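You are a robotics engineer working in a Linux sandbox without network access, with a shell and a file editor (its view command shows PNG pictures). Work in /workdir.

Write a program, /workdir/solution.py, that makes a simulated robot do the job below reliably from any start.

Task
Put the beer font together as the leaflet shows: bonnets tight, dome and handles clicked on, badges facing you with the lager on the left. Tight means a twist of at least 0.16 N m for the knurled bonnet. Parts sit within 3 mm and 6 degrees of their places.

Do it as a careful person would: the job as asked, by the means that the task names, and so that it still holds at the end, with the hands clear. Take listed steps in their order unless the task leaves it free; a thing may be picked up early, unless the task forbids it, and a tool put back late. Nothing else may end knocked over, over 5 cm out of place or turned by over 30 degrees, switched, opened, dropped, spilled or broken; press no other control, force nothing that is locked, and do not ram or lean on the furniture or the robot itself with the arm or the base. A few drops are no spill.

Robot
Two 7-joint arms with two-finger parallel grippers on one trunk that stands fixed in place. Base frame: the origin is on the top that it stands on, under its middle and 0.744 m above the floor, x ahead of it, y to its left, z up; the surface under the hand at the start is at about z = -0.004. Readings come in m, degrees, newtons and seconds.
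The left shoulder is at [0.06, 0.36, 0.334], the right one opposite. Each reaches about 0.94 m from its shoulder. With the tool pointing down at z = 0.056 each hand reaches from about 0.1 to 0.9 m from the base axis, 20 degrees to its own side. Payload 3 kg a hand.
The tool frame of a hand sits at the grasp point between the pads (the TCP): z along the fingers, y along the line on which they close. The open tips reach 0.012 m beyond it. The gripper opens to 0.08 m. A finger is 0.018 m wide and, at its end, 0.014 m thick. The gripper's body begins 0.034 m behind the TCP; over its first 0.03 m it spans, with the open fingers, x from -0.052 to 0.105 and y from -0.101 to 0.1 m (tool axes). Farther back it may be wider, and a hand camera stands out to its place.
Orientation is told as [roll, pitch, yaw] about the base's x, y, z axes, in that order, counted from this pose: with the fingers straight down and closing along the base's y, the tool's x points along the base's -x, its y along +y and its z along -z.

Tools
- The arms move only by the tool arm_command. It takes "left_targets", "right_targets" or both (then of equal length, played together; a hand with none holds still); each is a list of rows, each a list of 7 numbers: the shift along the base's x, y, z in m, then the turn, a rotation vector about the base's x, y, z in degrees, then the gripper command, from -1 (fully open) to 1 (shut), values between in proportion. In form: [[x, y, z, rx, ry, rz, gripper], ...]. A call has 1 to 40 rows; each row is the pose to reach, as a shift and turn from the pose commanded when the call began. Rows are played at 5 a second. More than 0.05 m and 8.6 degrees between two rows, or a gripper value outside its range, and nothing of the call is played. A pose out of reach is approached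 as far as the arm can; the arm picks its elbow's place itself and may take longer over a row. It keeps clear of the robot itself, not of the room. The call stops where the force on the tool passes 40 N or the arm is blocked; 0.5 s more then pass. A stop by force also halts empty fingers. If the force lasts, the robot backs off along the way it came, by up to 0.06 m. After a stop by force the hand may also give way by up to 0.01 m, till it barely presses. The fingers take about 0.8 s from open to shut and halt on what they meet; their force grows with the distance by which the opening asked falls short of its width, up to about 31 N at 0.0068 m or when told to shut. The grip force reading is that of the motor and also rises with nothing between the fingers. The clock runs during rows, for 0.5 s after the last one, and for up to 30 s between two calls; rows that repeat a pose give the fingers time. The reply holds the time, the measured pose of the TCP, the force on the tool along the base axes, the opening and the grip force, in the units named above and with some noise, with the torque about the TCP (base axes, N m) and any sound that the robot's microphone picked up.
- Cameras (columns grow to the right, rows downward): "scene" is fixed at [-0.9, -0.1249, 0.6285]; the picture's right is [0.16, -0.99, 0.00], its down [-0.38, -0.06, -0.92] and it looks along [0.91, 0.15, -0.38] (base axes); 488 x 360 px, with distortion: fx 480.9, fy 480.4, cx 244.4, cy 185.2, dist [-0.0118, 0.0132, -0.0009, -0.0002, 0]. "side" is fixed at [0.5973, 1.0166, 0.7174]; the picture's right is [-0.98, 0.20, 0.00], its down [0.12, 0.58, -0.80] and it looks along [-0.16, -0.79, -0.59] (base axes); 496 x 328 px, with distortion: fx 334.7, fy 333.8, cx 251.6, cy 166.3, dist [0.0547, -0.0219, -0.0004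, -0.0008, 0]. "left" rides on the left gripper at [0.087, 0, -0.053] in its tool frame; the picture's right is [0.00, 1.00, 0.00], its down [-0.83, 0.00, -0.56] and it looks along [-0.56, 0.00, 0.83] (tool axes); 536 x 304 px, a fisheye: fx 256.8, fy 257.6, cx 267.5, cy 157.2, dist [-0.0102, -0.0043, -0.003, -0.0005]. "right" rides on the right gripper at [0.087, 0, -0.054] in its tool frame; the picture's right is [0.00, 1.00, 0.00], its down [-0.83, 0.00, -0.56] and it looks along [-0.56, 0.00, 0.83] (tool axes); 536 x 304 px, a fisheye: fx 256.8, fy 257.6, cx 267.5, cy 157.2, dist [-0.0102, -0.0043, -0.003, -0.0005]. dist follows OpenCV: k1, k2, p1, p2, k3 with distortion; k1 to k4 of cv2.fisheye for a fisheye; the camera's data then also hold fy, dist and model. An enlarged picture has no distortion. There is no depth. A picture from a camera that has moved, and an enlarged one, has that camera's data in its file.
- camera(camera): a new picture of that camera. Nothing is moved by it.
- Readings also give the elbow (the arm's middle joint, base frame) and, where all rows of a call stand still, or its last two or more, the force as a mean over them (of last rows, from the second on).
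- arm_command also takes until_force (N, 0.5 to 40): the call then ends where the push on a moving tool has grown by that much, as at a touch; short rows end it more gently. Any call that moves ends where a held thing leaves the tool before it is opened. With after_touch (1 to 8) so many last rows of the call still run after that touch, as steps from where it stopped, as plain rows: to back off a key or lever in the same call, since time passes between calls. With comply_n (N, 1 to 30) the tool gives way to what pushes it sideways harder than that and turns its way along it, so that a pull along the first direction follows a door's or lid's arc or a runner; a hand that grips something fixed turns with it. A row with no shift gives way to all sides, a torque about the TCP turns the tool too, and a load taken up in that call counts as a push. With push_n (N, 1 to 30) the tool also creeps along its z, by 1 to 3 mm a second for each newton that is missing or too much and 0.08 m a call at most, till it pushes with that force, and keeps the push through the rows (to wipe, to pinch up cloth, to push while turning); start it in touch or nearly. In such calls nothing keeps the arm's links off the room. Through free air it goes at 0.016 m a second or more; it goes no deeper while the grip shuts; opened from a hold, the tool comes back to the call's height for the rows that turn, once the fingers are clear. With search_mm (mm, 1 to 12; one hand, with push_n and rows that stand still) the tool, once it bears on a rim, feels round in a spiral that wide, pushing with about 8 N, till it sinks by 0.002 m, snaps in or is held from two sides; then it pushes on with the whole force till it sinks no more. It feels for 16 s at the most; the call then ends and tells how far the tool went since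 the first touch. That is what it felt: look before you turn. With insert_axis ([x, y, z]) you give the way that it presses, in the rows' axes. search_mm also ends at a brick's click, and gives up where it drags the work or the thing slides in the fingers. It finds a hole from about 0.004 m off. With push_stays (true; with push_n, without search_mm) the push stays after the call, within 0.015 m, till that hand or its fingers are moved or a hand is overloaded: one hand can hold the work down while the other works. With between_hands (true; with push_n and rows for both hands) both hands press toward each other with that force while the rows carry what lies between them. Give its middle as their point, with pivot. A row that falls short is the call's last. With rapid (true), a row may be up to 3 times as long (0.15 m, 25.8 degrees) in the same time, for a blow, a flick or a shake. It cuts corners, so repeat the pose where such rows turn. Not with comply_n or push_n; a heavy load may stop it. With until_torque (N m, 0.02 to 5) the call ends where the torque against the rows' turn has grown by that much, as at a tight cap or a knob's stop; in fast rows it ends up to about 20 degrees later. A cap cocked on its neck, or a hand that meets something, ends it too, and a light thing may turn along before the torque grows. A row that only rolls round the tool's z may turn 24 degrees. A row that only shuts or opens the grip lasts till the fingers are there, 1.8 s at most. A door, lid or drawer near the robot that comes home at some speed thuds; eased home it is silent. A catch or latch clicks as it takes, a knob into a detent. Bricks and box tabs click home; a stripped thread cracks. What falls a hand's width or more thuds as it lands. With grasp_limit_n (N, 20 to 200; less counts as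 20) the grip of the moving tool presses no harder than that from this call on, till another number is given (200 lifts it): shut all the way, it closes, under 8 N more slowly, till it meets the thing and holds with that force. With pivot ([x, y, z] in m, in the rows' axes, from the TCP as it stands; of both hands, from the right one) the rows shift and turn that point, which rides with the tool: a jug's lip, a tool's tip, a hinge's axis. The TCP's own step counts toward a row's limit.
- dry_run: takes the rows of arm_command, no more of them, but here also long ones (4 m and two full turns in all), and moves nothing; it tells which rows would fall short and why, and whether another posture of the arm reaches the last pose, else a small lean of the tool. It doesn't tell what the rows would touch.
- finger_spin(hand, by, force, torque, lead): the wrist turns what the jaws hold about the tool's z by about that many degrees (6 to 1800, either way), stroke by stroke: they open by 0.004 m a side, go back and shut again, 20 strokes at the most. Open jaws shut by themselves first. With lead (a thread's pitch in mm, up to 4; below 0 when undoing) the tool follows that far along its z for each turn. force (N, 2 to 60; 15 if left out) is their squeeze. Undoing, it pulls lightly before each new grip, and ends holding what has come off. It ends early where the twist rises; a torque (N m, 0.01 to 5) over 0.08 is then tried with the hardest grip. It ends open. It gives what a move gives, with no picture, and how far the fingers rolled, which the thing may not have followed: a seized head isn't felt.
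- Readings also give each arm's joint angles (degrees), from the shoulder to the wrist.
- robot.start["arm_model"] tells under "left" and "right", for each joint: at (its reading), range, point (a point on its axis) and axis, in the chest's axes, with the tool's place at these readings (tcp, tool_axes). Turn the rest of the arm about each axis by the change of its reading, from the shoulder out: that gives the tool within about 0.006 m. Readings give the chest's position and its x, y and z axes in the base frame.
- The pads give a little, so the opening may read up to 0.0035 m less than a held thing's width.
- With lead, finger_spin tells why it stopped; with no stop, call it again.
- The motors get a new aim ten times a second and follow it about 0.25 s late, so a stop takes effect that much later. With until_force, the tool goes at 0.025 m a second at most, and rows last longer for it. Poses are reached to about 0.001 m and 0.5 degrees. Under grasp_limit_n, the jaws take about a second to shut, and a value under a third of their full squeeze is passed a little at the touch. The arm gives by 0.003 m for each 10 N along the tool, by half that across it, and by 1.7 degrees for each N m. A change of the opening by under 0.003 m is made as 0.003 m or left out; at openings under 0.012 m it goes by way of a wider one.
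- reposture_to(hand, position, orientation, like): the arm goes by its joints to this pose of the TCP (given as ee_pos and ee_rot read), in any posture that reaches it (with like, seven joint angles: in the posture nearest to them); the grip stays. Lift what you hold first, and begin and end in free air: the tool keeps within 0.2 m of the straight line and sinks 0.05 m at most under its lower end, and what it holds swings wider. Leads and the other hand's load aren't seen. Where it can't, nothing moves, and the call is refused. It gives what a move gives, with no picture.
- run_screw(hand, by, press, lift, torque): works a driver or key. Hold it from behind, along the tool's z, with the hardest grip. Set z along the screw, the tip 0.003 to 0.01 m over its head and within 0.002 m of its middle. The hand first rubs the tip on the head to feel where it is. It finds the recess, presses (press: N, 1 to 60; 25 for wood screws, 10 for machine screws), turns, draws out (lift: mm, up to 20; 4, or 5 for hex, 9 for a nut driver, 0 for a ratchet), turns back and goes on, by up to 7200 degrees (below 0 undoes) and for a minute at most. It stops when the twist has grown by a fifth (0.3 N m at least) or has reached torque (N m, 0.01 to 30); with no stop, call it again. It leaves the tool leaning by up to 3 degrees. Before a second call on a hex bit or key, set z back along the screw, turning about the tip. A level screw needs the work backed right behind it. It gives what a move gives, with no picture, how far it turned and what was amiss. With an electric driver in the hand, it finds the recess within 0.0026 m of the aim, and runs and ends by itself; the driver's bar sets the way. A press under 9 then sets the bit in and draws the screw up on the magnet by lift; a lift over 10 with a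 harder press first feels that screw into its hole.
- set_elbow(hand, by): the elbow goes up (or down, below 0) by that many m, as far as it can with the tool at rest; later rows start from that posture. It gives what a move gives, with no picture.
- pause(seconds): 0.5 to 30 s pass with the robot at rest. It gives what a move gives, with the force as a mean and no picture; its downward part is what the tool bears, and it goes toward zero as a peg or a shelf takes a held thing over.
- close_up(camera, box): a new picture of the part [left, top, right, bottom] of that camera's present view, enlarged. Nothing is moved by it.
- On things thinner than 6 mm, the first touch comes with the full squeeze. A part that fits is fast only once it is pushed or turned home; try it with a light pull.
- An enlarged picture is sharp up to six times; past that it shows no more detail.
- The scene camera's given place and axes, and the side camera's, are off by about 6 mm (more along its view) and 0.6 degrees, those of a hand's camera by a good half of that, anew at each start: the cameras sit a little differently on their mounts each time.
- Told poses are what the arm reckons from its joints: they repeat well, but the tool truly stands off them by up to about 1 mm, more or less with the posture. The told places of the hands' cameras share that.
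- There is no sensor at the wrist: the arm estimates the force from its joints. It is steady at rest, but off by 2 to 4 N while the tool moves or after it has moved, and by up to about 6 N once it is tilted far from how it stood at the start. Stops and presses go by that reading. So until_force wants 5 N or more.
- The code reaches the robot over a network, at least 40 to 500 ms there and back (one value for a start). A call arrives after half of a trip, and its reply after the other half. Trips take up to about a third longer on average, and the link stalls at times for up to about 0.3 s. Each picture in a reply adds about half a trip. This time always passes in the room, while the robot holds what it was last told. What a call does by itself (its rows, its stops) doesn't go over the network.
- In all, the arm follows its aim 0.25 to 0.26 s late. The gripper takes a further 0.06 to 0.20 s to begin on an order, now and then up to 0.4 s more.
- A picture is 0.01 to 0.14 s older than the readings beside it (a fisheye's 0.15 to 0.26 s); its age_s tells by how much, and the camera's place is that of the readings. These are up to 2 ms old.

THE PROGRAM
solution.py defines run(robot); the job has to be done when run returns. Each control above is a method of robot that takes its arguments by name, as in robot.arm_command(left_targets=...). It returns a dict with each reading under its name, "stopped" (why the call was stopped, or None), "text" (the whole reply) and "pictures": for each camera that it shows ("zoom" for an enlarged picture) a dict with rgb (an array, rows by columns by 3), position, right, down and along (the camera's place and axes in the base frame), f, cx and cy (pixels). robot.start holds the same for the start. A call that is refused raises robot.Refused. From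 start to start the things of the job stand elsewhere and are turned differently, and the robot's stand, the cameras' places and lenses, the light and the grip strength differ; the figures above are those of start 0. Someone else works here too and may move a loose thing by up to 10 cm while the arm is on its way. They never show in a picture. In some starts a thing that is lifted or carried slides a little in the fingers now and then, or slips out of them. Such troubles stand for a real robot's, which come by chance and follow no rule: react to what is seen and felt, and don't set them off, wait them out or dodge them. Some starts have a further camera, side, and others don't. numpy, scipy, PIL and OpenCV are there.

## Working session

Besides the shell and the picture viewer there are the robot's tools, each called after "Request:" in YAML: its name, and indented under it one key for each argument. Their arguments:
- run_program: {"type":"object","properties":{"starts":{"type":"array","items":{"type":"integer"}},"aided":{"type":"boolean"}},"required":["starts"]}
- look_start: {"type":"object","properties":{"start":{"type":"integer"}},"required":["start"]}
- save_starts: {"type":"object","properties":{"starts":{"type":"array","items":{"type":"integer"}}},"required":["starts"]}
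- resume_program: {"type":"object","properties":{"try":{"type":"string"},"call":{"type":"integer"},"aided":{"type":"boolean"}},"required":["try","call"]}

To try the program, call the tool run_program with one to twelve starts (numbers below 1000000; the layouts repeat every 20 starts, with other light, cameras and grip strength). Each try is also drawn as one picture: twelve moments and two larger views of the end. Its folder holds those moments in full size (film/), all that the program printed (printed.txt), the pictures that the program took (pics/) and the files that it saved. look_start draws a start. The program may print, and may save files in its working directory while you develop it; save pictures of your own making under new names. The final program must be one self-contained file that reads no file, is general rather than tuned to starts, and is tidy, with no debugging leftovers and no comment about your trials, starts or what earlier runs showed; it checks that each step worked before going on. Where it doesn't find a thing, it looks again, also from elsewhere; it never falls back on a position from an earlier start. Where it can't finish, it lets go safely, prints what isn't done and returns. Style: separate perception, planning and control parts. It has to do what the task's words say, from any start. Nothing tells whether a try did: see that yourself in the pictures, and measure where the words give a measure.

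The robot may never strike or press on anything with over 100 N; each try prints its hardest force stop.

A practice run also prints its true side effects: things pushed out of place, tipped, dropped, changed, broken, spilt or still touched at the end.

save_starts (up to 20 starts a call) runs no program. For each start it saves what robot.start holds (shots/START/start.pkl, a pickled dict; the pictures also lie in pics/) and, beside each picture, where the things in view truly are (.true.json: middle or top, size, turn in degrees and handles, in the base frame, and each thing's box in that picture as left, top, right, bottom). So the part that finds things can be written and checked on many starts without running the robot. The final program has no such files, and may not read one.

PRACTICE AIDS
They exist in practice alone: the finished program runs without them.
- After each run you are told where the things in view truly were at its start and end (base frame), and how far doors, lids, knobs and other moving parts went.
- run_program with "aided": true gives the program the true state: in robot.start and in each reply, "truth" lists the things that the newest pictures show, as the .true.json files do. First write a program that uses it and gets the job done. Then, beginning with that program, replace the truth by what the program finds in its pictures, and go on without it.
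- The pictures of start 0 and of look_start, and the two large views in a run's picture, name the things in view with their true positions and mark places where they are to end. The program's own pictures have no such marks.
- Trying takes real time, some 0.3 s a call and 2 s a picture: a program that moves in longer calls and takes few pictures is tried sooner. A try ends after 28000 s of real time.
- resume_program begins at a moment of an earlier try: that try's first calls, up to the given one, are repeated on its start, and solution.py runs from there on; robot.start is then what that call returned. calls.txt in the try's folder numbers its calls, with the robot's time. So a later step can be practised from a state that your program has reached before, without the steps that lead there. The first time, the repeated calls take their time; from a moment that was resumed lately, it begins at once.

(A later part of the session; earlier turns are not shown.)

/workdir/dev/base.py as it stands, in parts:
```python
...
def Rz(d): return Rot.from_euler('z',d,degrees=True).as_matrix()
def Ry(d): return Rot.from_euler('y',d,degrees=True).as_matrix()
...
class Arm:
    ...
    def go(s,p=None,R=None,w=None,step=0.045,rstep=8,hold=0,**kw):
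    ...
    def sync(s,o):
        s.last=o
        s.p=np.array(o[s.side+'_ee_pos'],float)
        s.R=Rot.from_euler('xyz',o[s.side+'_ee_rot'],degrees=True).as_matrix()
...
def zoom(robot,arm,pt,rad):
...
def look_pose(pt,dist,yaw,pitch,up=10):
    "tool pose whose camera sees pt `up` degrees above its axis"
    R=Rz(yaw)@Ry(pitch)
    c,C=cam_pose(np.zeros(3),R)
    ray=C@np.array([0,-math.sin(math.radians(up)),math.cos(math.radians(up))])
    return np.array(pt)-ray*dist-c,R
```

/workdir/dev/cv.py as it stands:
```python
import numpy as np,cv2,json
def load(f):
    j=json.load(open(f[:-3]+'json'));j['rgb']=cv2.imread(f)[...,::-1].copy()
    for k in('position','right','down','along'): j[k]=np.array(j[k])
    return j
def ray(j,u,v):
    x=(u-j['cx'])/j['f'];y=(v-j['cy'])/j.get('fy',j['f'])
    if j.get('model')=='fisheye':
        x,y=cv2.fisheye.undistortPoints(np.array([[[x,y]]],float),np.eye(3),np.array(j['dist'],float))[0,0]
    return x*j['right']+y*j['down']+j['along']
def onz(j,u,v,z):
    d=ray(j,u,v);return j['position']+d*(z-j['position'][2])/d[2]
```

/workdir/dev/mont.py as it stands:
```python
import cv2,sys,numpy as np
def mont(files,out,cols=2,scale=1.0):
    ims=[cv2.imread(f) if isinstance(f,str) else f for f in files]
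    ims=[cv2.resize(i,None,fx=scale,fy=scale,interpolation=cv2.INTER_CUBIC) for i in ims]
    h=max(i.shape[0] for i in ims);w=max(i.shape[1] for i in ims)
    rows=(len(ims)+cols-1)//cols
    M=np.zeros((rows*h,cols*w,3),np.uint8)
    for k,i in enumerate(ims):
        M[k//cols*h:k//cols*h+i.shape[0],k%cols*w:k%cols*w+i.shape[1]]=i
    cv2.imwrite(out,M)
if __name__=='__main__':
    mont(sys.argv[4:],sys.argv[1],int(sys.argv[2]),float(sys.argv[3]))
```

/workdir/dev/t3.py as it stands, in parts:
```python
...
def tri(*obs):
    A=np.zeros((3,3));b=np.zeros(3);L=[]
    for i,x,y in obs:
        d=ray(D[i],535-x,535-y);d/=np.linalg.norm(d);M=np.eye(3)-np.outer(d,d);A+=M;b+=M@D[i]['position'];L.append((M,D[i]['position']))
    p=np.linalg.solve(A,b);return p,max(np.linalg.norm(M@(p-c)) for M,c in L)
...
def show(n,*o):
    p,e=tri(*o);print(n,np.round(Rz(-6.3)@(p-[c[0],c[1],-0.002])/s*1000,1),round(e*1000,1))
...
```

```bash
mkdir -p /workdir/src; cd /workdir/src; cat > a_head.py <<'E'
"""Assembles the beer font in the order of its leaflet.

The file has five parts: geometry, shapes, perception, planning and control, then the job.
Lengths are in metres and angles in degrees, but for the shapes, which are drawn in millimetres.
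"""
import itertools
import math

import cv2
import numpy as np
from scipy import ndimage
from scipy.spatial.transform import Rotation

MM = 0.001
UP = np.array([0.0, 0.0, 1.0])


# ======================================================================================
# Geometry
# ======================================================================================

def shift(x, y=None, z=None):
    """A pure translation, as a 4 x 4 pose."""
    pose = np.eye(4)
    pose[:3, 3] = x if y is None else (x, y, z)
    return pose


def turn(axis, degrees):
    """A pure rotation about a named or given axis, as a 4 x 4 pose."""
    if isinstance(axis, str):
        axis = np.eye(3)["xyz".index(axis)]
    pose = np.eye(4)
    pose[:3, :3] = cv2.Rodrigues(unit(np.asarray(axis, float)) * math.radians(degrees))[0]
    return pose


def inverse(pose):
    result = np.eye(4)
    result[:3, :3] = pose[:3, :3].T
    result[:3, 3] = -pose[:3, :3].T @ pose[:3, 3]
    return result


def apply(pose, points):
    return np.asarray(points, float) @ pose[:3, :3].T + pose[:3, 3]


def length(vectors):
    return np.linalg.norm(vectors, axis=-1)


def unit(vectors):
    return vectors / np.maximum(length(vectors), 1e-12)[..., None]


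def nudged(pose, step):
    """The pose shifted by step[:3] and turned about its own origin by step[3:6] (radians)."""
    result = pose.copy()
    result[:3, :3] = cv2.Rodrigues(np.array(step[3:6], float))[0] @ pose[:3, :3]
    result[:3, 3] += step[:3]
    return result


def difference(start, end):
    """The step for which nudged(start, step) is end."""
    spin = Rotation.from_matrix(end[:3, :3] @ start[:3, :3].T).as_rotvec()
    return np.concatenate([end[:3, 3] - start[:3, 3], spin])


def angle_between(a, b):
    return math.degrees(math.acos(np.clip(unit(a) @ unit(b), -1, 1)))


def heading(vector):
    return math.degrees(math.atan2(vector[1], vector[0]))


def wrapped(degrees):
    return (degrees + 180) % 360 - 180


def lattice(*axes):
    """Every combination of the given values, one to a row."""
    return np.stack(np.meshgrid(*axes, indexing="ij"), -1).reshape(-1, len(axes)).astype(float)


def span(reach, step):
    """Evenly spaced values from -reach to reach, zero among them."""
    count = int(round(reach / step))
    return np.arange(-count, count + 1) * step

E
cat > b_solids.py <<'E'

# ======================================================================================
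# Shapes
# ======================================================================================

def line_points(a, b, spacing):
    """Points along a straight edge, with the edge's direction at each."""
    count = int(round(length(b - a) / spacing))
    points = a + ((np.arange(count) + 0.5) / max(count, 1))[:, None] * (b - a)
    return points, np.tile(unit(b - a), (count, 1))


class Lathe:
    """A body of revolution about z, from (radius, height) pairs. Rings are visible creases."""

    def __init__(self, profile, rings=(), pose=None, outlined=True):
        self.profile = np.array(profile, float)
        self.rings = rings
        self.pose = np.eye(4) if pose is None else pose
        self.outlined = outlined
        self.cones = [(*a, *b) for a, b in zip(self.profile, self.profile[1:]) if b[1] > a[1]]

    @staticmethod
    def circle(radius, height, spacing):
        angles = np.linspace(0, 2 * math.pi, max(12, int(2 * math.pi * radius / spacing)), False)
        outward = np.stack([np.cos(angles), np.sin(angles), 0 * angles], 1)
        return outward * radius + height * UP, np.cross(UP, outward), outward

    def edges(self, eye, spacing):
        """Yields the points and directions of the edges that may show from the eye."""
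        for radius, height in self.rings:
            yield self.circle(radius, height, spacing)[:2]
        if not self.outlined:
            return
        closed = np.vstack([[0, self.profile[0, 1]], self.profile, [0, self.profile[-1, 1]]])
        for before, corner, after in zip(closed, closed[1:], closed[2:]):
            if corner[0] > 0 and tuple(corner) not in self.rings:
                points, along, outward = self.circle(*corner, spacing)
                faces = [((outward * side[1] - UP * side[0]) * (eye - points)).sum(1) > 0
                         for side in (corner - before, after - corner)]
                yield points[faces[0] != faces[1]], along[faces[0] != faces[1]]
        for r0, z0, r1, z1 in self.cones:
            cosine = (r0 + (r1 - r0) * (eye[2] - z0) / (z1 - z0)) / max(length(eye[:2]), 1e-6)
            for sign in (-1, 1) if abs(cosine) < 1 else ():
                angle = math.atan2(eye[1], eye[0]) + sign * math.acos(cosine)
                outward = np.array([math.cos(angle), math.sin(angle), 0])
                yield line_points(outward * r0 + UP * z0, outward * r1 + UP * z1, spacing)

    def hides(self, points, eye, skin):
        """Which points have this body, grown by skin, between them and the eye."""
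        hidden = np.zeros(len(points), bool)
        ray = eye - points
        rise = np.where(np.abs(ray[:, 2]) < 1e-9, 1e-9, ray[:, 2])
        for r0, z0, r1, z1 in self.cones:
            ends = (np.array([[z0 - skin], [z1 + skin]]) - points[:, 2]) / rise
            first, last = np.maximum(ends.min(0), 0), np.minimum(ends.max(0), 1)
            slope = (r1 - r0) / (z1 - z0)
            radius, growth = r0 + skin + slope * (points[:, 2] - z0), slope * rise
            a = (ray[:, :2] ** 2).sum(1) - growth ** 2
            b = (ray[:, :2] * points[:, :2]).sum(1) - radius * growth
            c = (points[:, :2] ** 2).sum(1) - radius ** 2
            for t in (first, last, np.clip(-b / np.maximum(a, 1e-9), first, last)):
                hidden |= (first < last) & (a * t * t + 2 * b * t + c < 0)
        return hidden

    def distance(self, points):
        radius, height = length(points[:, :2]), points[:, 2]
        nearest = np.full(len(points), np.inf)
        for r0, z0, r1, z1 in self.cones:
            level = np.clip(height, z0, z1)
            aside = np.maximum(radius - r0 - (r1 - r0) * (level - z0) / (z1 - z0), 0)
            nearest = np.minimum(nearest, np.hypot(aside, height - level))
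        return nearest

    def corners(self):
        radius = self.profile[:, 0].max()
        return lattice((-radius, radius), (-radius, radius), self.profile[[0, -1], 1])


class Block:
    """A box between two values on each axis. With rim, the edges of its top always show."""

    def __init__(self, xs, ys, zs, rim=False, pose=None, outlined=True):
        self.bounds = np.sort(np.array([xs, ys, zs], float), 1).T
        self.rim = rim
        self.pose = np.eye(4) if pose is None else pose
        self.outlined = outlined

    def edges(self, eye, spacing):
        facing = np.array([eye < self.bounds[0], eye > self.bounds[1]])
        for (along, u, v), i, j in itertools.product(((0, 1, 2), (1, 0, 2), (2, 0, 1)),
                                                     (0, 1), (0, 1)):
            on_rim = self.rim and along != 2 and j == 1
            if on_rim or (self.outlined and facing[i, u] != facing[j, v]):
                ends = self.bounds.copy()
                ends[:, u], ends[:, v] = self.bounds[i, u], self.bounds[j, v]
                yield line_points(ends[0], ends[1], spacing)

    def hides(self, points, eye, skin):
        ray = eye - points
        grown = self.bounds + np.array([[-skin], [skin]])
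        ends = (grown[:, None] - points) / np.where(np.abs(ray) < 1e-9, 1e-9, ray)
        return np.maximum(ends.min(0).max(1), 0) < np.minimum(ends.max(0).min(1), 1)

    def distance(self, points):
        return length(points - np.clip(points, *self.bounds))

    def corners(self):
        return lattice(*self.bounds.T)


class Thing:
    """A list of solids at a pose in the room and at some scale."""

    def __init__(self, kind, solids, pose, scale=1.0):
        self.kind, self.solids, self.pose, self.scale = kind, solids, pose, scale

    @property
    def origin(self):
        return self.pose[:3, 3]

    @property
    def axis(self):
        return self.pose[:3, 2]

    def at(self, pose, scale=None):
        return Thing(self.kind, self.solids, pose, scale or self.scale)

    def point(self, *drawn):
        """Where points of the drawing lie in the room."""
        drawn = np.array(drawn[0] if len(drawn) == 1 else drawn, float)
        return apply(self.pose, drawn * self.scale * MM)

    def frame(self, x, y, z):
        return self.pose @ shift(np.array([x, y, z]) * self.scale * MM)

    def drawn(self, points):
        """Where points of the room lie in the drawing."""
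        return apply(inverse(self.pose), points) / (self.scale * MM)

    def corners(self):
        return self.point(np.vstack([apply(s.pose, s.corners()) for s in self.solids]))

    def ball(self):
        """The middle and radius of a ball that holds the thing."""
        corners = self.corners()
        middle = (corners.min(0) + corners.max(0)) / 2
        return middle, length(corners - middle).max()

    def distance(self, points):
        drawn = self.drawn(points)
        return np.min([s.distance(apply(inverse(s.pose), drawn)) for s in self.solids],
                      0) * self.scale * MM

    def hides(self, points, eye, skin=-0.1):
        drawn, eye = self.drawn(points), self.drawn(eye)
        return np.any([s.hides(apply(inverse(s.pose), drawn), apply(inverse(s.pose), eye), skin)
                       for s in self.solids], 0)

    def outline(self, eye, spacing, others=()):
        """The points and directions of the edges that show from the eye."""
        points, along = [np.zeros((0, 3))], [np.zeros((0, 3))]
        for solid in self.solids:
            for edge in solid.edges(apply(inverse(solid.pose), self.drawn(eye)), spacing / MM):
                points.append(self.point(apply(solid.pose, edge[0])))
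                along.append(edge[1] @ (self.pose @ solid.pose)[:3, :3].T)
        points, along = np.vstack(points), np.vstack(along)
        hidden = self.hides(points, eye)
        for other in others:
            hidden |= other.hides(points, eye, skin=0.5)
        return points[~hidden], along[~hidden]

E
cat > d_view.py <<'E'

# ======================================================================================
# Perception
# ======================================================================================

def sample(image, pixels):
    """The image's values at the pixels, which may be an array of any shape."""
    flat = np.ascontiguousarray(pixels, np.float32).reshape(-1, 2)
    padded = np.resize(flat, (len(flat) // 1024 + 1, 1024, 2))
    values = cv2.remap(image, padded, None, cv2.INTER_LINEAR, borderMode=cv2.BORDER_REPLICATE)
    values = values.reshape(-1, *image.shape[2:])[:len(flat)]
    return values.reshape(*pixels.shape[:-1], *image.shape[2:])


class View:
    """An enlarged picture, which is free of distortion, with the pose of its camera."""

    def __init__(self, picture, camera, hand=()):
        self.rgb = picture["rgb"]
        self.focal = picture["f"]
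        self.centre = np.array([picture["cx"], picture["cy"]])
        self.told = shift(picture["position"])
        axes = np.column_stack([picture["right"], picture["down"], picture["along"]])
        self.told[:3, :3] = Rotation.from_matrix(axes).as_matrix()
        self.camera = camera
        self.hand = list(hand)
        self.levels, self.fields = [], {}

    @property
    def pose(self):
        return self.told @ self.camera.correction

    @property
    def eye(self):
        return self.pose[:3, 3]

    def project(self, points):
        local = apply(inverse(self.pose), points)
        return self.centre + self.focal * local[..., :2] / np.maximum(local[..., 2:], 1e-4)

    def rays(self, pixels):
        flat = (np.asarray(pixels, float) - self.centre) / self.focal
        return np.concatenate([flat, np.ones_like(flat[..., :1])], -1) @ self.pose[:3, :3].T

    def at_height(self, pixels, height):
        rays = self.rays(pixels)
        return self.eye + rays * ((height - self.eye[2]) / np.minimum(rays[..., 2:], -1e-3))

    def contains(self, pixels, border=3):
        size = np.array(self.rgb.shape[1::-1])
        return ((pixels >= border) & (pixels <= size - 1 - border)).all(-1)

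    def pixel_size(self, point):
        return max(apply(inverse(self.pose), point)[2], 0.03) / self.focal

    def normals(self, points, along):
        """The unit normals, in the picture, of edges through the points."""
        step = unit(self.project(points + along * 1e-4) - self.project(points))
        return np.stack([-step[:, 1], step[:, 0]], 1)

    def level(self, index):
        """The picture halved so many times, its dark tones stretched."""
        if not self.levels:
            tones = 26 * np.sqrt(self.rgb.astype(np.float32) + 20)
            self.levels.append(cv2.GaussianBlur(tones, (0, 0), 0.7))
        while len(self.levels) <= index:
            self.levels.append(cv2.pyrDown(self.levels[-1]))
        return self.levels[index]

    def field(self, index):
        """For each pixel of a level the doubled direction of its edge, as long as it is clear."""
        if index not in self.fields:
            dx = cv2.Scharr(self.level(index), cv2.CV_32F, 1, 0, scale=1 / 32)
            dy = cv2.Scharr(self.level(index), cv2.CV_32F, 0, 1, scale=1 / 32)
            xx, yy, xy = (dx * dx).sum(2), (dy * dy).sum(2), (dx * dy).sum(2)
            floor = 8 + 2 * np.median(xx + yy) + 0.5 * cv2.GaussianBlur(xx + yy, (0, 0), 3)
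            self.fields[index] = np.dstack([xx - yy, 2 * xy]) / (xx + yy + floor)[..., None]
        return self.fields[index]

    def agreement(self, points, along, offsets, tolerance):
        """How well the picture has an edge at each point, for each offset; 0 outside it."""
        index = int(np.clip(math.log2(tolerance / self.pixel_size(points.mean(0))) + 0.5, 0, 5))
        normals = self.normals(points, along)
        wanted = np.stack([normals[:, 0] ** 2 - normals[:, 1] ** 2, 2 * normals.prod(1)], 1)
        pixels = self.project(points + offsets[:, None])
        found = sample(self.field(index), pixels / 2 ** index)
        return (found * wanted).sum(-1) * self.contains(pixels)

    def snap(self, points, along, reach):
        """Finds the picture's edge near each point: its pixel, its normal and a weight."""
        reach = max(reach / self.pixel_size(points.mean(0)), 2.0)
        index = int(np.clip(math.log2(reach / 5), 0, 4))
        stride = 2 ** index
        steps = span(reach / stride + 2, 1.0)
        pixels, normals = self.project(points), self.normals(points, along)
        across = pixels[:, None] / stride + steps[:, None] * normals[:, None]
        sideways = span(2, 1.0)[:, None, None, None] * (normals[:, None, ::-1] * [1, -1])
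        colours = sample(self.level(index), across + sideways).mean(0)
        slope = length(colours[:, 2:] - colours[:, :-2]) / 2
        before, here, after = slope[:, :-2], slope[:, 1:-1], slope[:, 2:]
        nearness = np.exp(-(steps[2:-2] * stride / reach) ** 2)
        merit = np.where((here >= before) & (here > after), here * nearness, 0)
        pick = np.arange(len(points)), merit.argmax(1)
        before, here, after = before[pick], here[pick], after[pick]
        fine = np.clip(0.5 * (after - before) / np.maximum(2 * here - before - after, 1e-6), -1, 1)
        found = pixels + ((steps[2:-2][pick[1]] + fine) * stride)[:, None] * normals
        weight = (merit[pick] > 0) * here ** 2 / (here ** 2 + 36) * self.contains(found)
        return found, normals, weight

    def edge_planes(self, points, along, reach):
        """The planes through the eye and the edges found near the points, with weights."""
        found, normals, weight = self.snap(points, along, reach)
        planes = np.cross(self.rays(found), self.rays(found + normals[:, ::-1] * [1, -1]))
        return unit(planes), weight

    def outline(self, thing, spacing, others=()):
        points, along = thing.outline(self.eye, spacing, [*others, *self.hand])
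        inside = self.contains(self.project(points))
        return points[inside], along[inside]

E
cd ../dev; cat > lib.py <<'E'
import glob,os
for _f in sorted(glob.glob('/workdir/src/*.py')):
    exec(compile(open(_f).read(),_f,'exec'),globals())
import pickle
from mont import mont
class Cam:
    def __init__(s): s.correction=np.eye(4)
def draw(view,things,spacing=1.5e-3,scale=1,flip=True,color=(0,255,0)):
    im=cv2.resize(view.rgb[...,::-1],None,fx=scale,fy=scale,interpolation=cv2.INTER_CUBIC)
    for t in things:
        P,_=view.outline(t,spacing)
        for u,v in (view.project(P)+0.5)*scale-0.5:
            cv2.circle(im,(int(u*16),int(v*16)),8,color,-1,cv2.LINE_AA,4)
    return im[::-1,::-1].copy() if flip else im
E
cat > m1.py <<'E'
from lib import *
D=pickle.load(open('d1.pkl','rb'))
dims=dict(px0=-165,px1=45,py=110,pz=6,sx0=-36,sx1=29,sy=96,sr=4.5,sz=6.5,fr=35,fz=10,cr=25,cz=232,cr2=26,bz=192,br=18,by=98,slx=7.3,sl0=31,sl1=90,slz=221,tx=-75,ty=61,tz=208,nr=12.5,nri=10,tr=15,tz1=198,tz0=175,ar=8,az=190,pz0=137,pr0=5,pr1=8)
def font(d):
    g=type('g',(),d)
    S=[Block((g.px0,g.px1),(-g.py,g.py),(0,g.pz)),
       Lathe([(g.fr,g.pz),(g.fr,g.fz),(g.cr,g.fz+8),(g.cr,g.cz-12),(g.cr2,g.cz-12),(g.cr2,g.cz)],rings=[(g.cr2,g.cz)]),
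       Lathe([(g.br-2,-g.by),(g.br,2-g.by),(g.br,g.by-2),(g.br-2,g.by)],pose=shift(0,0,g.bz)@turn('x',90))]
    for s in(1,-1):
        S+=[Block((-g.slx,g.slx),(s*g.sl0,s*g.sl1),(g.bz+15,g.slz)),
            Lathe([(g.pr0,g.pz0),(g.pr1,g.tz0-3),(g.tr-3,g.tz0-3),(g.tr,g.tz0),(g.tr,g.tz1),(g.nr,g.tz1),(g.nr,g.tz)],rings=[(g.nr,g.tz),(g.nri,g.tz)],pose=shift(g.tx,s*g.ty,0)),
            Lathe([(g.ar,g.tx),(g.ar,0)],pose=shift(0,s*g.ty,g.az)@turn('y',90))]
        S+=[Lathe([(g.sr,g.pz-1),(g.sr,g.sz)],rings=[(g.sr,g.sz)],outlined=False,pose=shift(x,s*g.sy,0)) for x in(g.sx0,g.sx1)]
    return S
def rawpts(S,eye,counts):
    "closest-point derivative helper: dense outline without visibility"
    P=[];T=[]
    for s in S:
        for e in s.edges(apply(inverse(s.pose),eye),counts):
            P.append(apply(s.pose,e[0]));T.append(e[1]@s.pose[:3,:3].T)
    return np.vstack(P),np.vstack(T)
from scipy.spatial import cKDTree
def measure(build,dims,th,views,groups,sched,free,posesig,gsig,spacing=2e-3,camfree=True):
    keys=[k for k in dims if k in free];ng=max(groups)+1
    G=np.zeros((ng,6));told=[v.told.copy() for v in views];tot=np.zeros(7);d0=dict(dims)
    for reach,dsig,gs in sched:
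        n=13+len(keys)+6*ng;H=np.zeros((n,n));b=np.zeros(n);E=[]
        for v,g in zip(views,groups):
            P,T=v.outline(th,spacing)
            if len(P)<5: continue
            m,w=v.edge_planes(P,T,reach);r=((P-v.eye)*m).sum(1)
            J=np.zeros((len(P),n));arm=P-th.origin
            J[:,:3]=m;J[:,3:6]=np.cross(arm,m);J[:,6]=(arm*m).sum(1)
            C=v.pose[:3,:3];Jc=np.hstack([-m@C,-np.cross(P-v.eye,m)@C])
            J[:,7:13]=Jc;o=13+len(keys)+6*g;J[:,o:o+6]=Jc
            if dsig>0.01:
              Pl=th.drawn(P);e=th.drawn(v.eye)
              for i,k in enumerate(keys):
                Q,_=rawpts(build({**dims,k:dims[k]+0.004}),e,spacing/MM)
                dd,ix=cKDTree(Q).query(Pl)
                J[:,13+i]=np.where(dd<0.03,((th.point(Q[ix])-P)*m).sum(1)/0.004,0)
            sg=max(reach/4,0.5*v.pixel_size(P.mean(0)))
            w=w/(1+(r/sg)**2)**2/sg**2
            H+=J.T@(J*w[:,None]);b-=J.T@(r*w);E.append(np.abs(r))
        sig=np.concatenate([posesig,np.array([3e-3]*3+[0.006]*3)*(1 if camfree else 1e-5),[dsig]*len(keys),np.tile(np.array(gsig)*gs,ng)])
        cur=np.concatenate([tot,np.zeros(6),[dims[k]-d0[k] for k in keys],G.ravel()])
        x=np.linalg.solve(H+np.diag(1/sig**2),b-cur/sig**2)
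        tot+=x[:7]
        for i,k in enumerate(keys): dims[k]+=x[13+i]
        th=Thing(th.kind,build(dims),nudged(th.pose,x[:6]),th.scale*(1+x[6]))
        cam=views[0].camera;cam.correction=cam.correction@nudged(np.eye(4),x[7:13])
        G+=x[13+len(keys):].reshape(-1,6)
        for v,g,t in zip(views,groups,told): v.told=t@nudged(np.eye(4),G[g])
        E=np.concatenate(E)
        print(reach,'med',round(np.median(E)*1e3,3),np.round(th.origin*1e3,2),round(heading(th.pose[:3,0]),2),round(th.scale,4),np.round(difference(np.eye(4),cam.correction)*[1e3,1e3,1e3,57.3,57.3,57.3],2))
    print({k:round(float(v),2) for k,v in dims.items()})
    return th,G
if __name__=='__main__':
    np.set_printoptions(suppress=True,linewidth=150)
    cam=Cam();idx=[i for i in range(54) if i%6<4]
    V=[View(D[i],cam) for i in idx]
    th=Thing('font',font(dims),shift(0.4206,-0.0586,-0.002)@turn('z',6.3),0.168/0.18)
    sched=[(8e-3,1e-3,1e-3)]*3+[(4e-3,1e-3,1e-3)]*2+[(3e-3,3,1e-3)]*3+[(1.5e-3,3,1e-3)]*2+[(1.5e-3,3,1)]+[(0.8e-3,3,1)]*3
    th,G=measure(font,dims,th,V,[i//6 for i in idx],sched,dims,[.01,.01,.01,1e-7,1e-7,.1,1e-7],[3e-4]*3+[5e-4]*3)
    print(np.round(G*[1e3,1e3,1e3,57.3,57.3,57.3],2))
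    pickle.dump((dims,th.pose,cam.correction,G),open('m1.pkl','wb'))
    mont([draw(V[i],[th],2.5e-3,1.5) for i in(1,4,16,17)],'../v/a.png',2)
E
time python3 m1.py
```

```text
0.008 med 2.287 [420.66 -59.2   -2.61] 6.28 0.9333 [ 0.71 -0.04  1.09  0.18 -0.29 -0.04]
0.008 med 1.858 [420.67 -60.05  -2.98] 6.17 0.9333 [ 0.96 -0.42  1.59  0.26 -0.5  -0.  ]
0.008 med 1.433 [420.6  -60.73  -3.07] 6.1 0.9333 [ 0.72 -0.96  1.52  0.26 -0.56  0.  ]
0.004 med 0.908 [420.59 -60.97  -3.14] 6.14 0.9333 [ 0.34 -1.13  0.98  0.24 -0.53 -0.05]
0.004 med 0.759 [420.56 -61.14  -3.15] 6.17 0.9333 [-0.12 -1.3   0.55  0.21 -0.47 -0.1 ]
0.003 med 0.579 [419.94 -61.27   0.1 ] 6.21 0.9333 [-0.6  -2.21  4.51  0.19 -0.4  -0.16]
0.003 med 0.439 [419.82 -61.41   0.59] 6.2 0.9333 [-1.05 -2.65  5.23  0.15 -0.34 -0.16]
0.003 med 0.361 [419.88 -61.5    0.44] 6.18 0.9333 [-1.44 -2.93  4.82  0.11 -0.3  -0.14]
0.0015 med 0.255 [420.06 -61.52  -0.01] 6.18 0.9333 [-1.64 -2.84  3.52  0.1  -0.27 -0.14]
0.0015 med 0.23 [420.17 -61.54  -0.32] 6.18 0.9333 [-1.82 -2.85  2.74  0.08 -0.25 -0.14]
0.0015 med 0.209 [418.73 -61.59   3.13] 6.18 0.9333 [-1.83 -4.43 11.78  0.08 -0.23 -0.12]
0.0008 med 0.146 [418.64 -61.61   3.05] 6.17 0.9333 [-1.86 -4.56 12.2   0.08 -0.23 -0.11]
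0.0008 med 0.136 [418.6  -61.63   3.06] 6.16 0.9333 [-1.9  -4.63 12.37  0.08 -0.22 -0.09]
0.0008 med 0.13 [418.58 -61.65   3.1 ] 6.14 0.9333 [-1.93 -4.68 12.49  0.08 -0.22 -0.08]
{'px0': -158.43, 'px1': 43.21, 'py': 105.56, 'pz': 3.74, 'sx0': -33.6, 'sx1': 28.82, 'sy': 91.29, 'sr': 3.3, 'sz': 5.98, 'fr': 34.43, 'fz': 9.56, 'cr': 23.92, 'cz': 221.0, 'cr2': 24.41, 'bz': 182.01, 'br': 18.16, 'by': 95.64, 'slx': 7.48, 'sl0': 31.19, 'sl1': 85.49, 'slz': 211.91, 'tx': -72.01, 'ty': 59.29, 'tz': 197.3, 'nr': 12.53, 'nri': 9.37, 'tr': 13.44, 'tz1': 192.15, 'tz0': 164.03, 'ar': 7.13, 'az': 181.04, 'pz0': 132.1, 'pr0': 4.98, 'pr1': 7.22}
[[-0.11 -0.34  0.65 -0.    0.02  0.01]
 [ 0.06 -0.21  0.58  0.04 -0.04  0.  ]
 [-0.14 -0.19  0.53  0.02  0.03  0.01]
 [-0.08  0.47 -0.32  0.08  0.04  0.03]
 [ 0.06  0.3  -0.49  0.04  0.    0.02]
 [ 0.19 -0.03 -0.52 -0.09 -0.02 -0.02]
 [-0.04  0.03 -0.47 -0.1  -0.01 -0.01]
 [ 0.09  0.29 -0.24  0.02  0.02 -0.01]
 [-0.03 -0.32  0.29 -0.02 -0.04 -0.02]]
real	0m48.308s
user	1m23.988s
sys	0m0.240s
```

View /workdir/v/a.png

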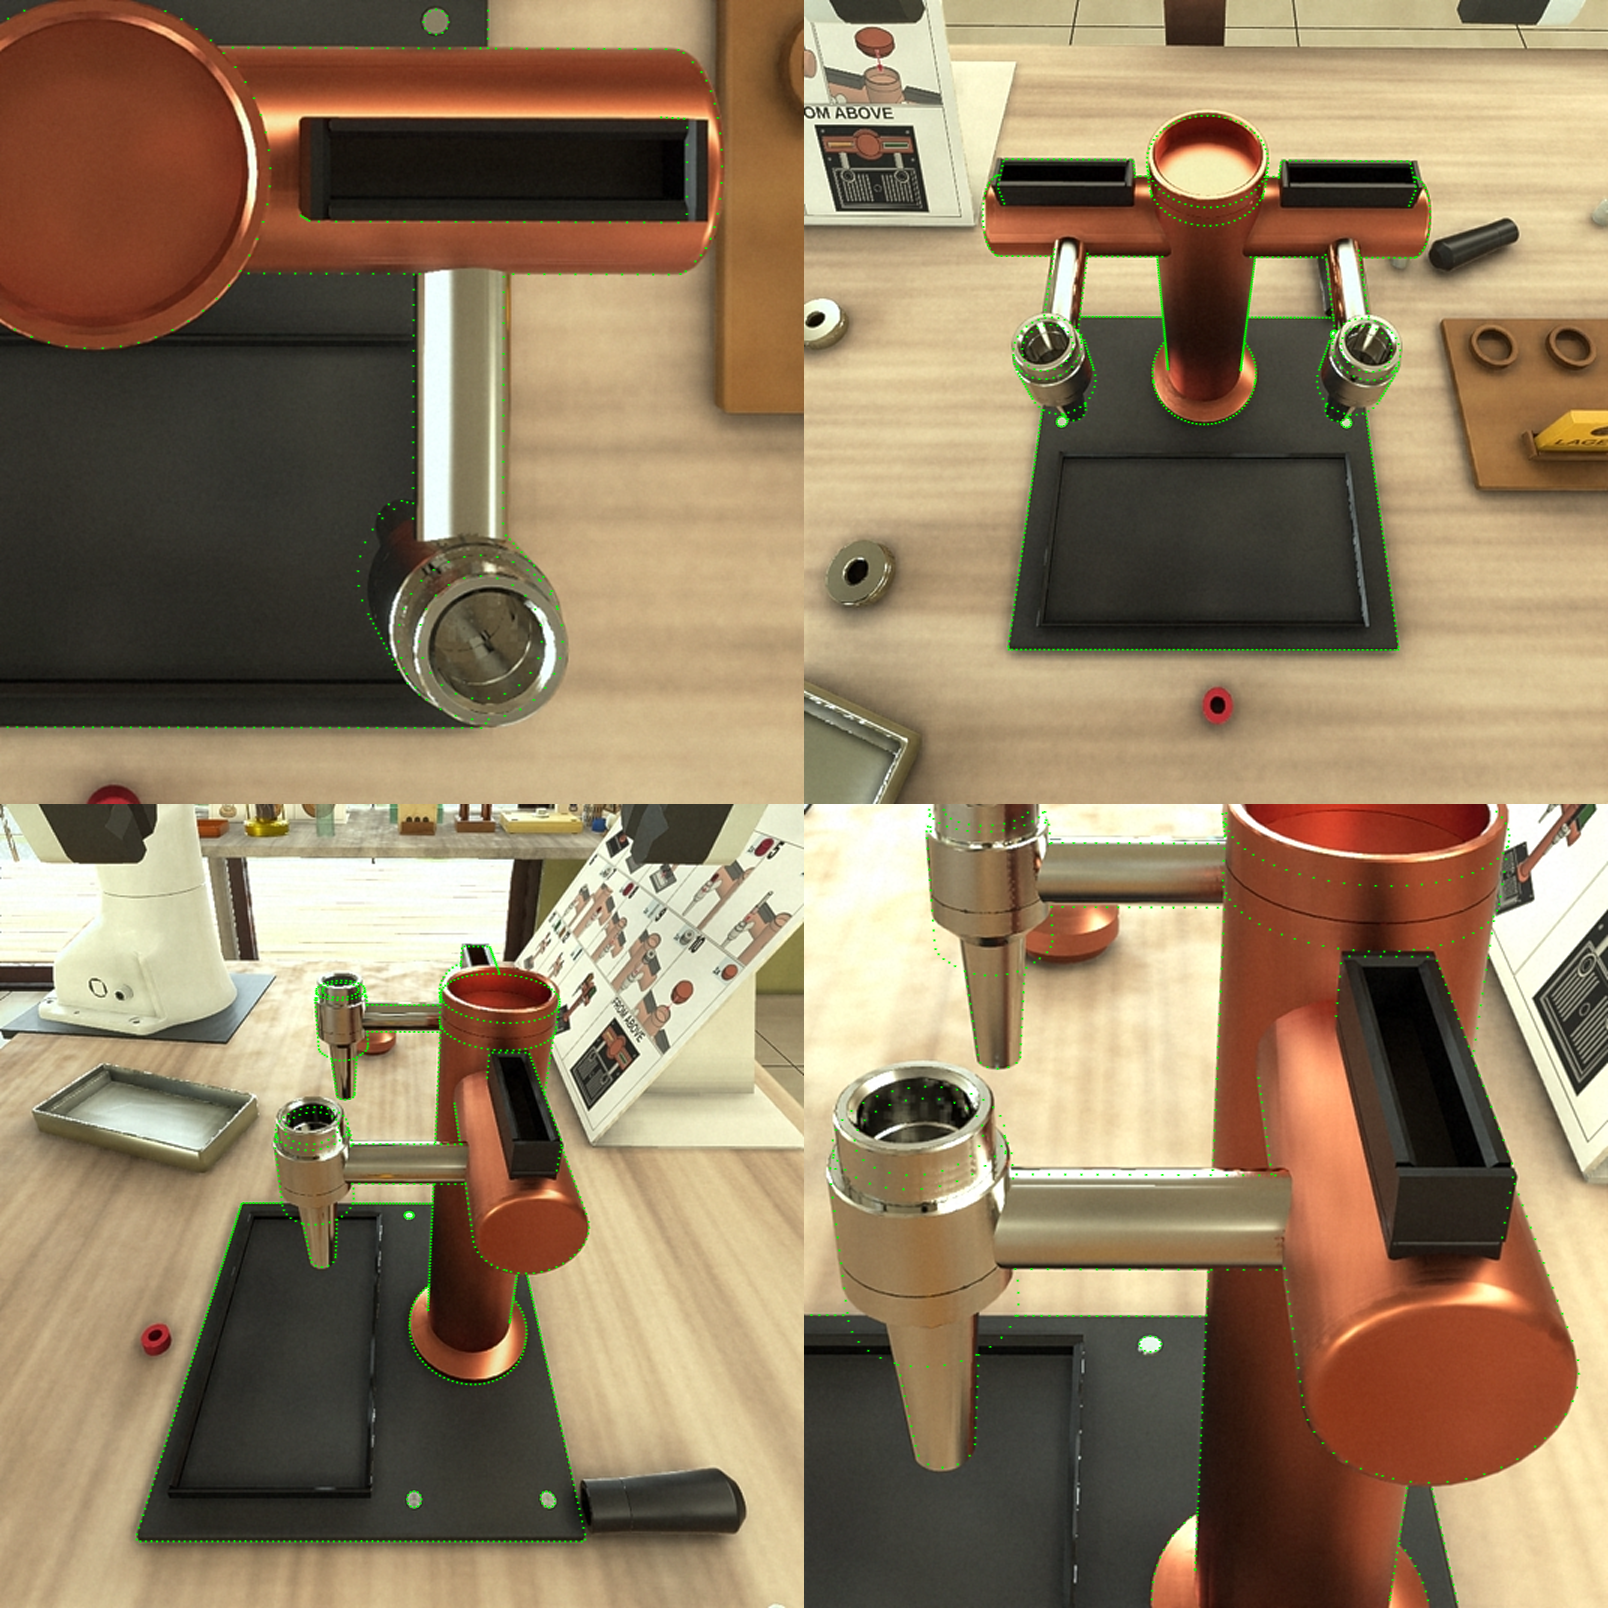

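```bash
cd /workdir/dev; cat > t4.py <<'E'
from cv import *
np.set_printoptions(suppress=True,precision=3)
a=load('../shots/0/pics/000_side.png');b=load('../shots/0/pics/000_scene.png')
def plane(j,p,q):
    n=np.cross(ray(j,*p),ray(j,*q));return n,n@j['position']
P=[plane(a,(357.8,119.4),(406.7,0)),plane(b,(251.7,252.8),(242.8,0))]
for z in(.1,.3,.5): print(np.linalg.solve([P[0][0],P[1][0],[0,0,1]],[P[0][1],P[1][1],z]))
def ony(j,u,v,y=0):
    d=ray(j,u,v);return j['position']+d*(y-j['position'][1])/d[1]
for n,(u,v) in dict(front=(1570,222),back=(1657,213),basel=(1573,262),baser=(1621,262)).items(): print(n,ony(a,(u-965)/1.8,v/1.8))
j=load('../runs/004_start8/pics/003_zoom.png')
print('plate',onz(j,745-536,141,0),onz(j,858-536,74,0),'leaflet',onz(j,788-536,388,0),onz(j,1003-536,248,0))
# leaflet corners start 0 from side + left
l=load('../shots/0/pics/000_left.png')
def tri(*obs):
    A=np.zeros((3,3));b=np.zeros(3)
    for j,x,y in obs:
        d=ray(j,x,y);d/=np.linalg.norm(d);M=np.eye(3)-np.outer(d,d);A+=M;b+=M@j['position']
    return np.linalg.solve(A,b)
from base import Rz
for n,p,q in [('BR',(1356,325),(274,814)),('TR',(1283,181),(113,1028)),('BL',(1176,462),(517,1008))]:
    print(n,Rz(47)@(tri((a,(p[0]-965)/1.8,p[1]/1.8),(l,q[0]/1.8,(q[1]-648)/1.8))-[0.751,0.178,-0.004]))
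E
python3 t4.py
cat > e4.py <<'E'
import time,re
def run(robot):
    L=Arm(robot,'left');A=Arm(robot,'right')
    D=[]
    def Z(arm,pt,rad,tag):
        z=zoom(robot,arm,pt,rad);z['tag']=tag;D.append(z)
    def B(arm,box,tag):
        z=robot.close_up(camera=arm.side,box=box)['pictures']['zoom'];z['tag']=tag;z['side']=arm.side
        for k in('ee_pos','ee_rot','width','joint angles'): z[k]=arm.last[arm.side+'_'+k]
        D.append(z)
    def rep(arm,p,rot,like=None):
        t=time.time();t0=arm.last['time']
        try:
            o=robot.reposture_to(hand=arm.side,position=p,orientation=rot,**({'like':like} if like else {}))
            arm.sync(o);print('rep',p,rot,'->',o[arm.side+'_ee_pos'],o[arm.side+'_ee_rot'],o[arm.side+'_joint angles'],o['stopped'],'sim',o['time'],'real',round(time.time()-t,1))
        except robot.Refused as e: print('refused',p,rot,e,round(time.time()-t,1))
    def dry(arm,ways):
        rows=[[*map(float,np.array(p)-arm.p),*map(float,Rot.from_matrix(R@arm.R.T).as_rotvec(degrees=True)),-1] for p,R in ways]
        t=time.time();o=robot.dry_run(**{arm.side+'_targets':rows})
        print('dry',[list(p) for p,R in ways[-2:]],np.round(Rot.from_matrix(ways[-1][1]).as_euler('xyz',degrees=True)),o['text'][28:150],round(time.time()-t,1))
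    F=lambda x,y,z: np.array([0.42,-0.061,0])+Rz(6.2)@np.array([x,y,z])
    rep(L,[0.12,0.74,0.48],[0,0,80],[-80,-25,0,130,0,70,0])
    rep(A,[0.40,-0.2,0.45],[0,0,20],[25,-25,0,130,0,70,0])
    for z in(0.02,0.15,0.3,0.45):
        for yaw in(0,90):
            dry(A,[((0.3,0,z),Rz(yaw)),((-0.1,0,z),Rz(yaw))])
    for z in(0.02,0.2,0.4):
        for R in(Rz(0),Rz(90),Rz(179),Ry(25),Rz(179)@Ry(-25)):
            dry(A,[((0.5,-0.36,z),R),((0.1,-0.36,z),R)])
    rep(A,[-0.13,-0.13,0.40],[0,0,130])
    rep(A,[0.40,-0.2,0.45],[0,0,20],[25,-25,0,130,0,70,0])
    for yaw,pitch,dist in [(6,20,0.5),(6,0,0.26),(96,0,0.26),(186,0,0.26),(96,-25,0.45),(96,-25,0.28),(96,50,0.40),(96,30,0.27),(-60,0,0.26)]:
        p,R=look_pose(F(-0.04,0,0.12),dist,yaw,pitch)
        A.go([A.p[0],A.p[1],max(A.p[2],0.33)])
        A.go([p[0],p[1],max(p[2],0.33)],R)
        o=A.go(p,R,hold=2)
        Z(A,F(-0.04,0,0.1),0.16,'font')
        Z(A,F(-0.03,-0.045,0.19),0.06,'topR')
        Z(A,F(-0.03,0.045,0.19),0.06,'topL')
        Z(A,F(-0.068,-0.056,0.18),0.03,'tap')
    A.go([0.3,-0.5,0.3],Rz(0));A.go([0.36,-0.53,0.06],Rz(0)@Ry(15))
    for w in(0.08,0.05,0.02):
        A.go(w=w,hold=6)
        for s in(1,-1):
            Z(A,A.p+A.R@np.array([-0.006,s*(w/2+0.006),-0.003]),0.014,'f')
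    pickle.dump(D,open('d2.pkl','wb'))
    A.go([0.36,-0.53,0.03],Rz(0),w=0,hold=4)
    for p in([0.36,-0.53,0.03],F(-0.13,0,0.035),F(0,0,0.25),F(-0.068,-0.056+0.01,0.23)):
        if p[2]==0.035: continue
        if p[2]>0.1: A.go([A.p[0],A.p[1],0.3]);A.go([p[0],p[1],0.3])
        o=A.go(p,hold=3);f0=o['right_force']
        o=A.go(A.p-[0,0,0.04],step=0.002,until_force=6);print('touch',o['right_ee_pos'],o['right_force'],f0,o['right_width'],o['right_gripper_force'])
    A.go(A.p+[0,0,0.1])
E
cat base.py e4.py > ../solution.py
```

```text
[-0.024 -0.001  0.1  ]
[-0.063  0.     0.3  ]
[-0.101  0.001  0.5  ]
front [0.061 0.    0.102]
back [-0.138  0.     0.101]
basel [ 0.038  0.    -0.001]
baser [-0.08   0.    -0.016]
plate [0.155 0.267 0.   ] [0.158 0.45  0.   ] leaflet [0.516 0.128 0.   ] [0.482 0.526 0.   ]
BR [-0.099 -0.199  0.006]
TR [ 0.032 -0.196  0.264]
BL [-0.1    0.2    0.006]
```

Request:
run_program:
  starts: [8]

```text
start 8: the program ran to its end; ended at 116 s after 113 calls; force stops 0; side effects: none; picture: runs/006_start8/film.png
truly, at the start (base frame, m): steel drip tray middle [0.143, 0.115, 0.009], turned -13.0 degrees; black drip grid middle [0.214, -0.406, 0.007], turned -164.0 degrees; red seat seal middle [0.244, -0.087, 0.002], turned -150.0 degrees; white piston middle [0.527, -0.195, 0.021], turned 54.0 degrees; yellow lager badge middle [0.395, -0.289, 0.034], turned -84.0 degrees; red seat seal middle [0.116, -0.065, 0.002], turned -79.0 degrees; white piston middle [0.584, -0.353, 0.021], turned 52.0 degrees; green cider badge middle [0.405, -0.382, 0.034], turned -84.0 degrees; knurled bonnet middle [0.282, 0.113, 0.005], turned 166.0 degrees; black tap handle middle [0.507, -0.145, 0.008], turned 105.0 degrees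; knurled bonnet middle [0.426, 0.201, 0.005], turned -112.0 degrees; black tap handle middle [0.54, -0.246, 0.008], turned 22.0 degrees; copper dome cap middle [0.316, 0.273, 0.011], turned 99.0 degrees; font leaflet middle [0.591, 0.333, 0.125], turned -84.0 degrees
truly, at the end (base frame, m): steel drip tray middle [0.143, 0.115, 0.009], turned -13.0 degrees; black drip grid middle [0.214, -0.406, 0.007], turned -164.0 degrees; red seat seal middle [0.244, -0.087, 0.002], turned -150.0 degrees; white piston middle [0.527, -0.195, 0.021], turned 54.0 degrees; yellow lager badge middle [0.395, -0.289, 0.034], turned -84.0 degrees; red seat seal middle [0.116, -0.065, 0.002], turned -79.0 degrees; white piston middle [0.584, -0.353, 0.021], turned 52.0 degrees; green cider badge middle [0.405, -0.382, 0.034], turned -84.0 degrees; knurled bonnet middle [0.282, 0.113, 0.005], turned 166.0 degrees; black tap handle middle [0.507, -0.145, 0.008], turned 105.0 degrees; knurled bonnet middle [0.426, 0.201, 0.005], turned -112.0 degrees; black tap handle middle [0.54, -0.246, 0.008], turned 22.0 degrees; copper dome cap middle [0.316, 0.273, 0.011], turned 99.0 degrees
 [[0.5, -0.36, 0.2], [0.1, -0.36, 0.2]] [  0.   0. 179.]  row 2 (row 2: the arm would meet the robot's body; short by 0.217 m and 0.0 degrees; no clear posture reaches the last po 0.5
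dry [[0.5, -0.36, 0.2], [0.1, -0.36, 0.2]] [ 0. 25.  0.]  row 2 (row 2: the arm would meet the robot's body; short by 0.135 m and 0.0 degrees; no clear posture reaches the last po 0.4
dry [[0.5, -0.36, 0.2], [0.1, -0.36, 0.2]] [  0. -25. 179.]  row 2 (row 2: joint 2, 4 at its end (1 is at the shoulder); short by 0.104 m and 0.0 degrees; no clear posture reaches th 0.5
dry [[0.5, -0.36, 0.4], [0.1, -0.36, 0.4]] [0. 0. 0.]  row 2 (row 2: joint 2 at its end (1 is at the shoulder); short by 0.033 m and 0.0 degrees; no clear posture reaches the l 0.3
dry [[0.5, -0.36, 0.4], [0.1, -0.36, 0.4]] [ 0.  0. 90.]  row 2 (row 2: the arm would meet the robot's body; short by 0.059 m and 0.0 degrees; no clear posture reaches the last po 0.4
dry [[0.5, -0.36, 0.4], [0.1, -0.36, 0.4]] [  0.   0. 179.]  row 2 (row 2: joint 2 at its end (1 is at the shoulder); short by 0.035 m and 0.0 degrees; no clear posture reaches the l 0.5
dry [[0.5, -0.36, 0.4], [0.1, -0.36, 0.4]] [ 0. 25.  0.]  row 2 (row 2: the arm would meet the robot's body; short by 0.009 m and 0.0 degrees; no clear posture reaches the last po 0.4
dry [[0.5, -0.36, 0.4], [0.1, -0.36, 0.4]] [  0. -25. 179.]  row 2 (row 2: the arm would meet the robot's body; short by 0.009 m and 0.0 degrees; no clear posture reaches the last po 0.5
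rep [-0.13, -0.13, 0.4] [0, 0, 130] -> [-0.1301, -0.1308, 0.3999] [-0.1, 0.1, 129.8] [68.9, -69.1, 39.6, 147.1, 36.7, 95.3, -40.6] None sim 12.3 real 1.2
rep [0.4, -0.2, 0.45] [0, 0, 20] -> [0.4003, -0.2004, 0.4499] [0.0, 0.1, 20.1] [23.5, -33.3, 1.3, 133.4, 0.7, 79.9, 4.3] None sim 14.7 real 1.5
STOP stopped in row 13 (right hand): the force on the tool changed by as much as was asked; the commanded pose now lies on the row's line, as far along as the tool got
touch [0.3599, -0.5296, 0.0099] [2.1, 1.6, 1.7] [1.2, 1.7, 2.2] 0.0 30.4
STOP stopped in row 20 (right hand): the force on the tool changed by as much as was asked; the commanded pose now lies on the row's line, as far along as the tool got
touch [0.4197, -0.0609, 0.2184] [1.7, 0.2, 1.4] [1.3, 0.0, 0.9] 0.0 30.2
STOP stopped in row 14 (right hand): the force on the tool changed by as much as was asked; the commanded pose now lies on the row's line, as far along as the tool got
touch [0.3579, -0.1142, 0.208] [1.1, -0.1, 0.7] [1.5, -0.7, 1.1] 0.0 30.4
```

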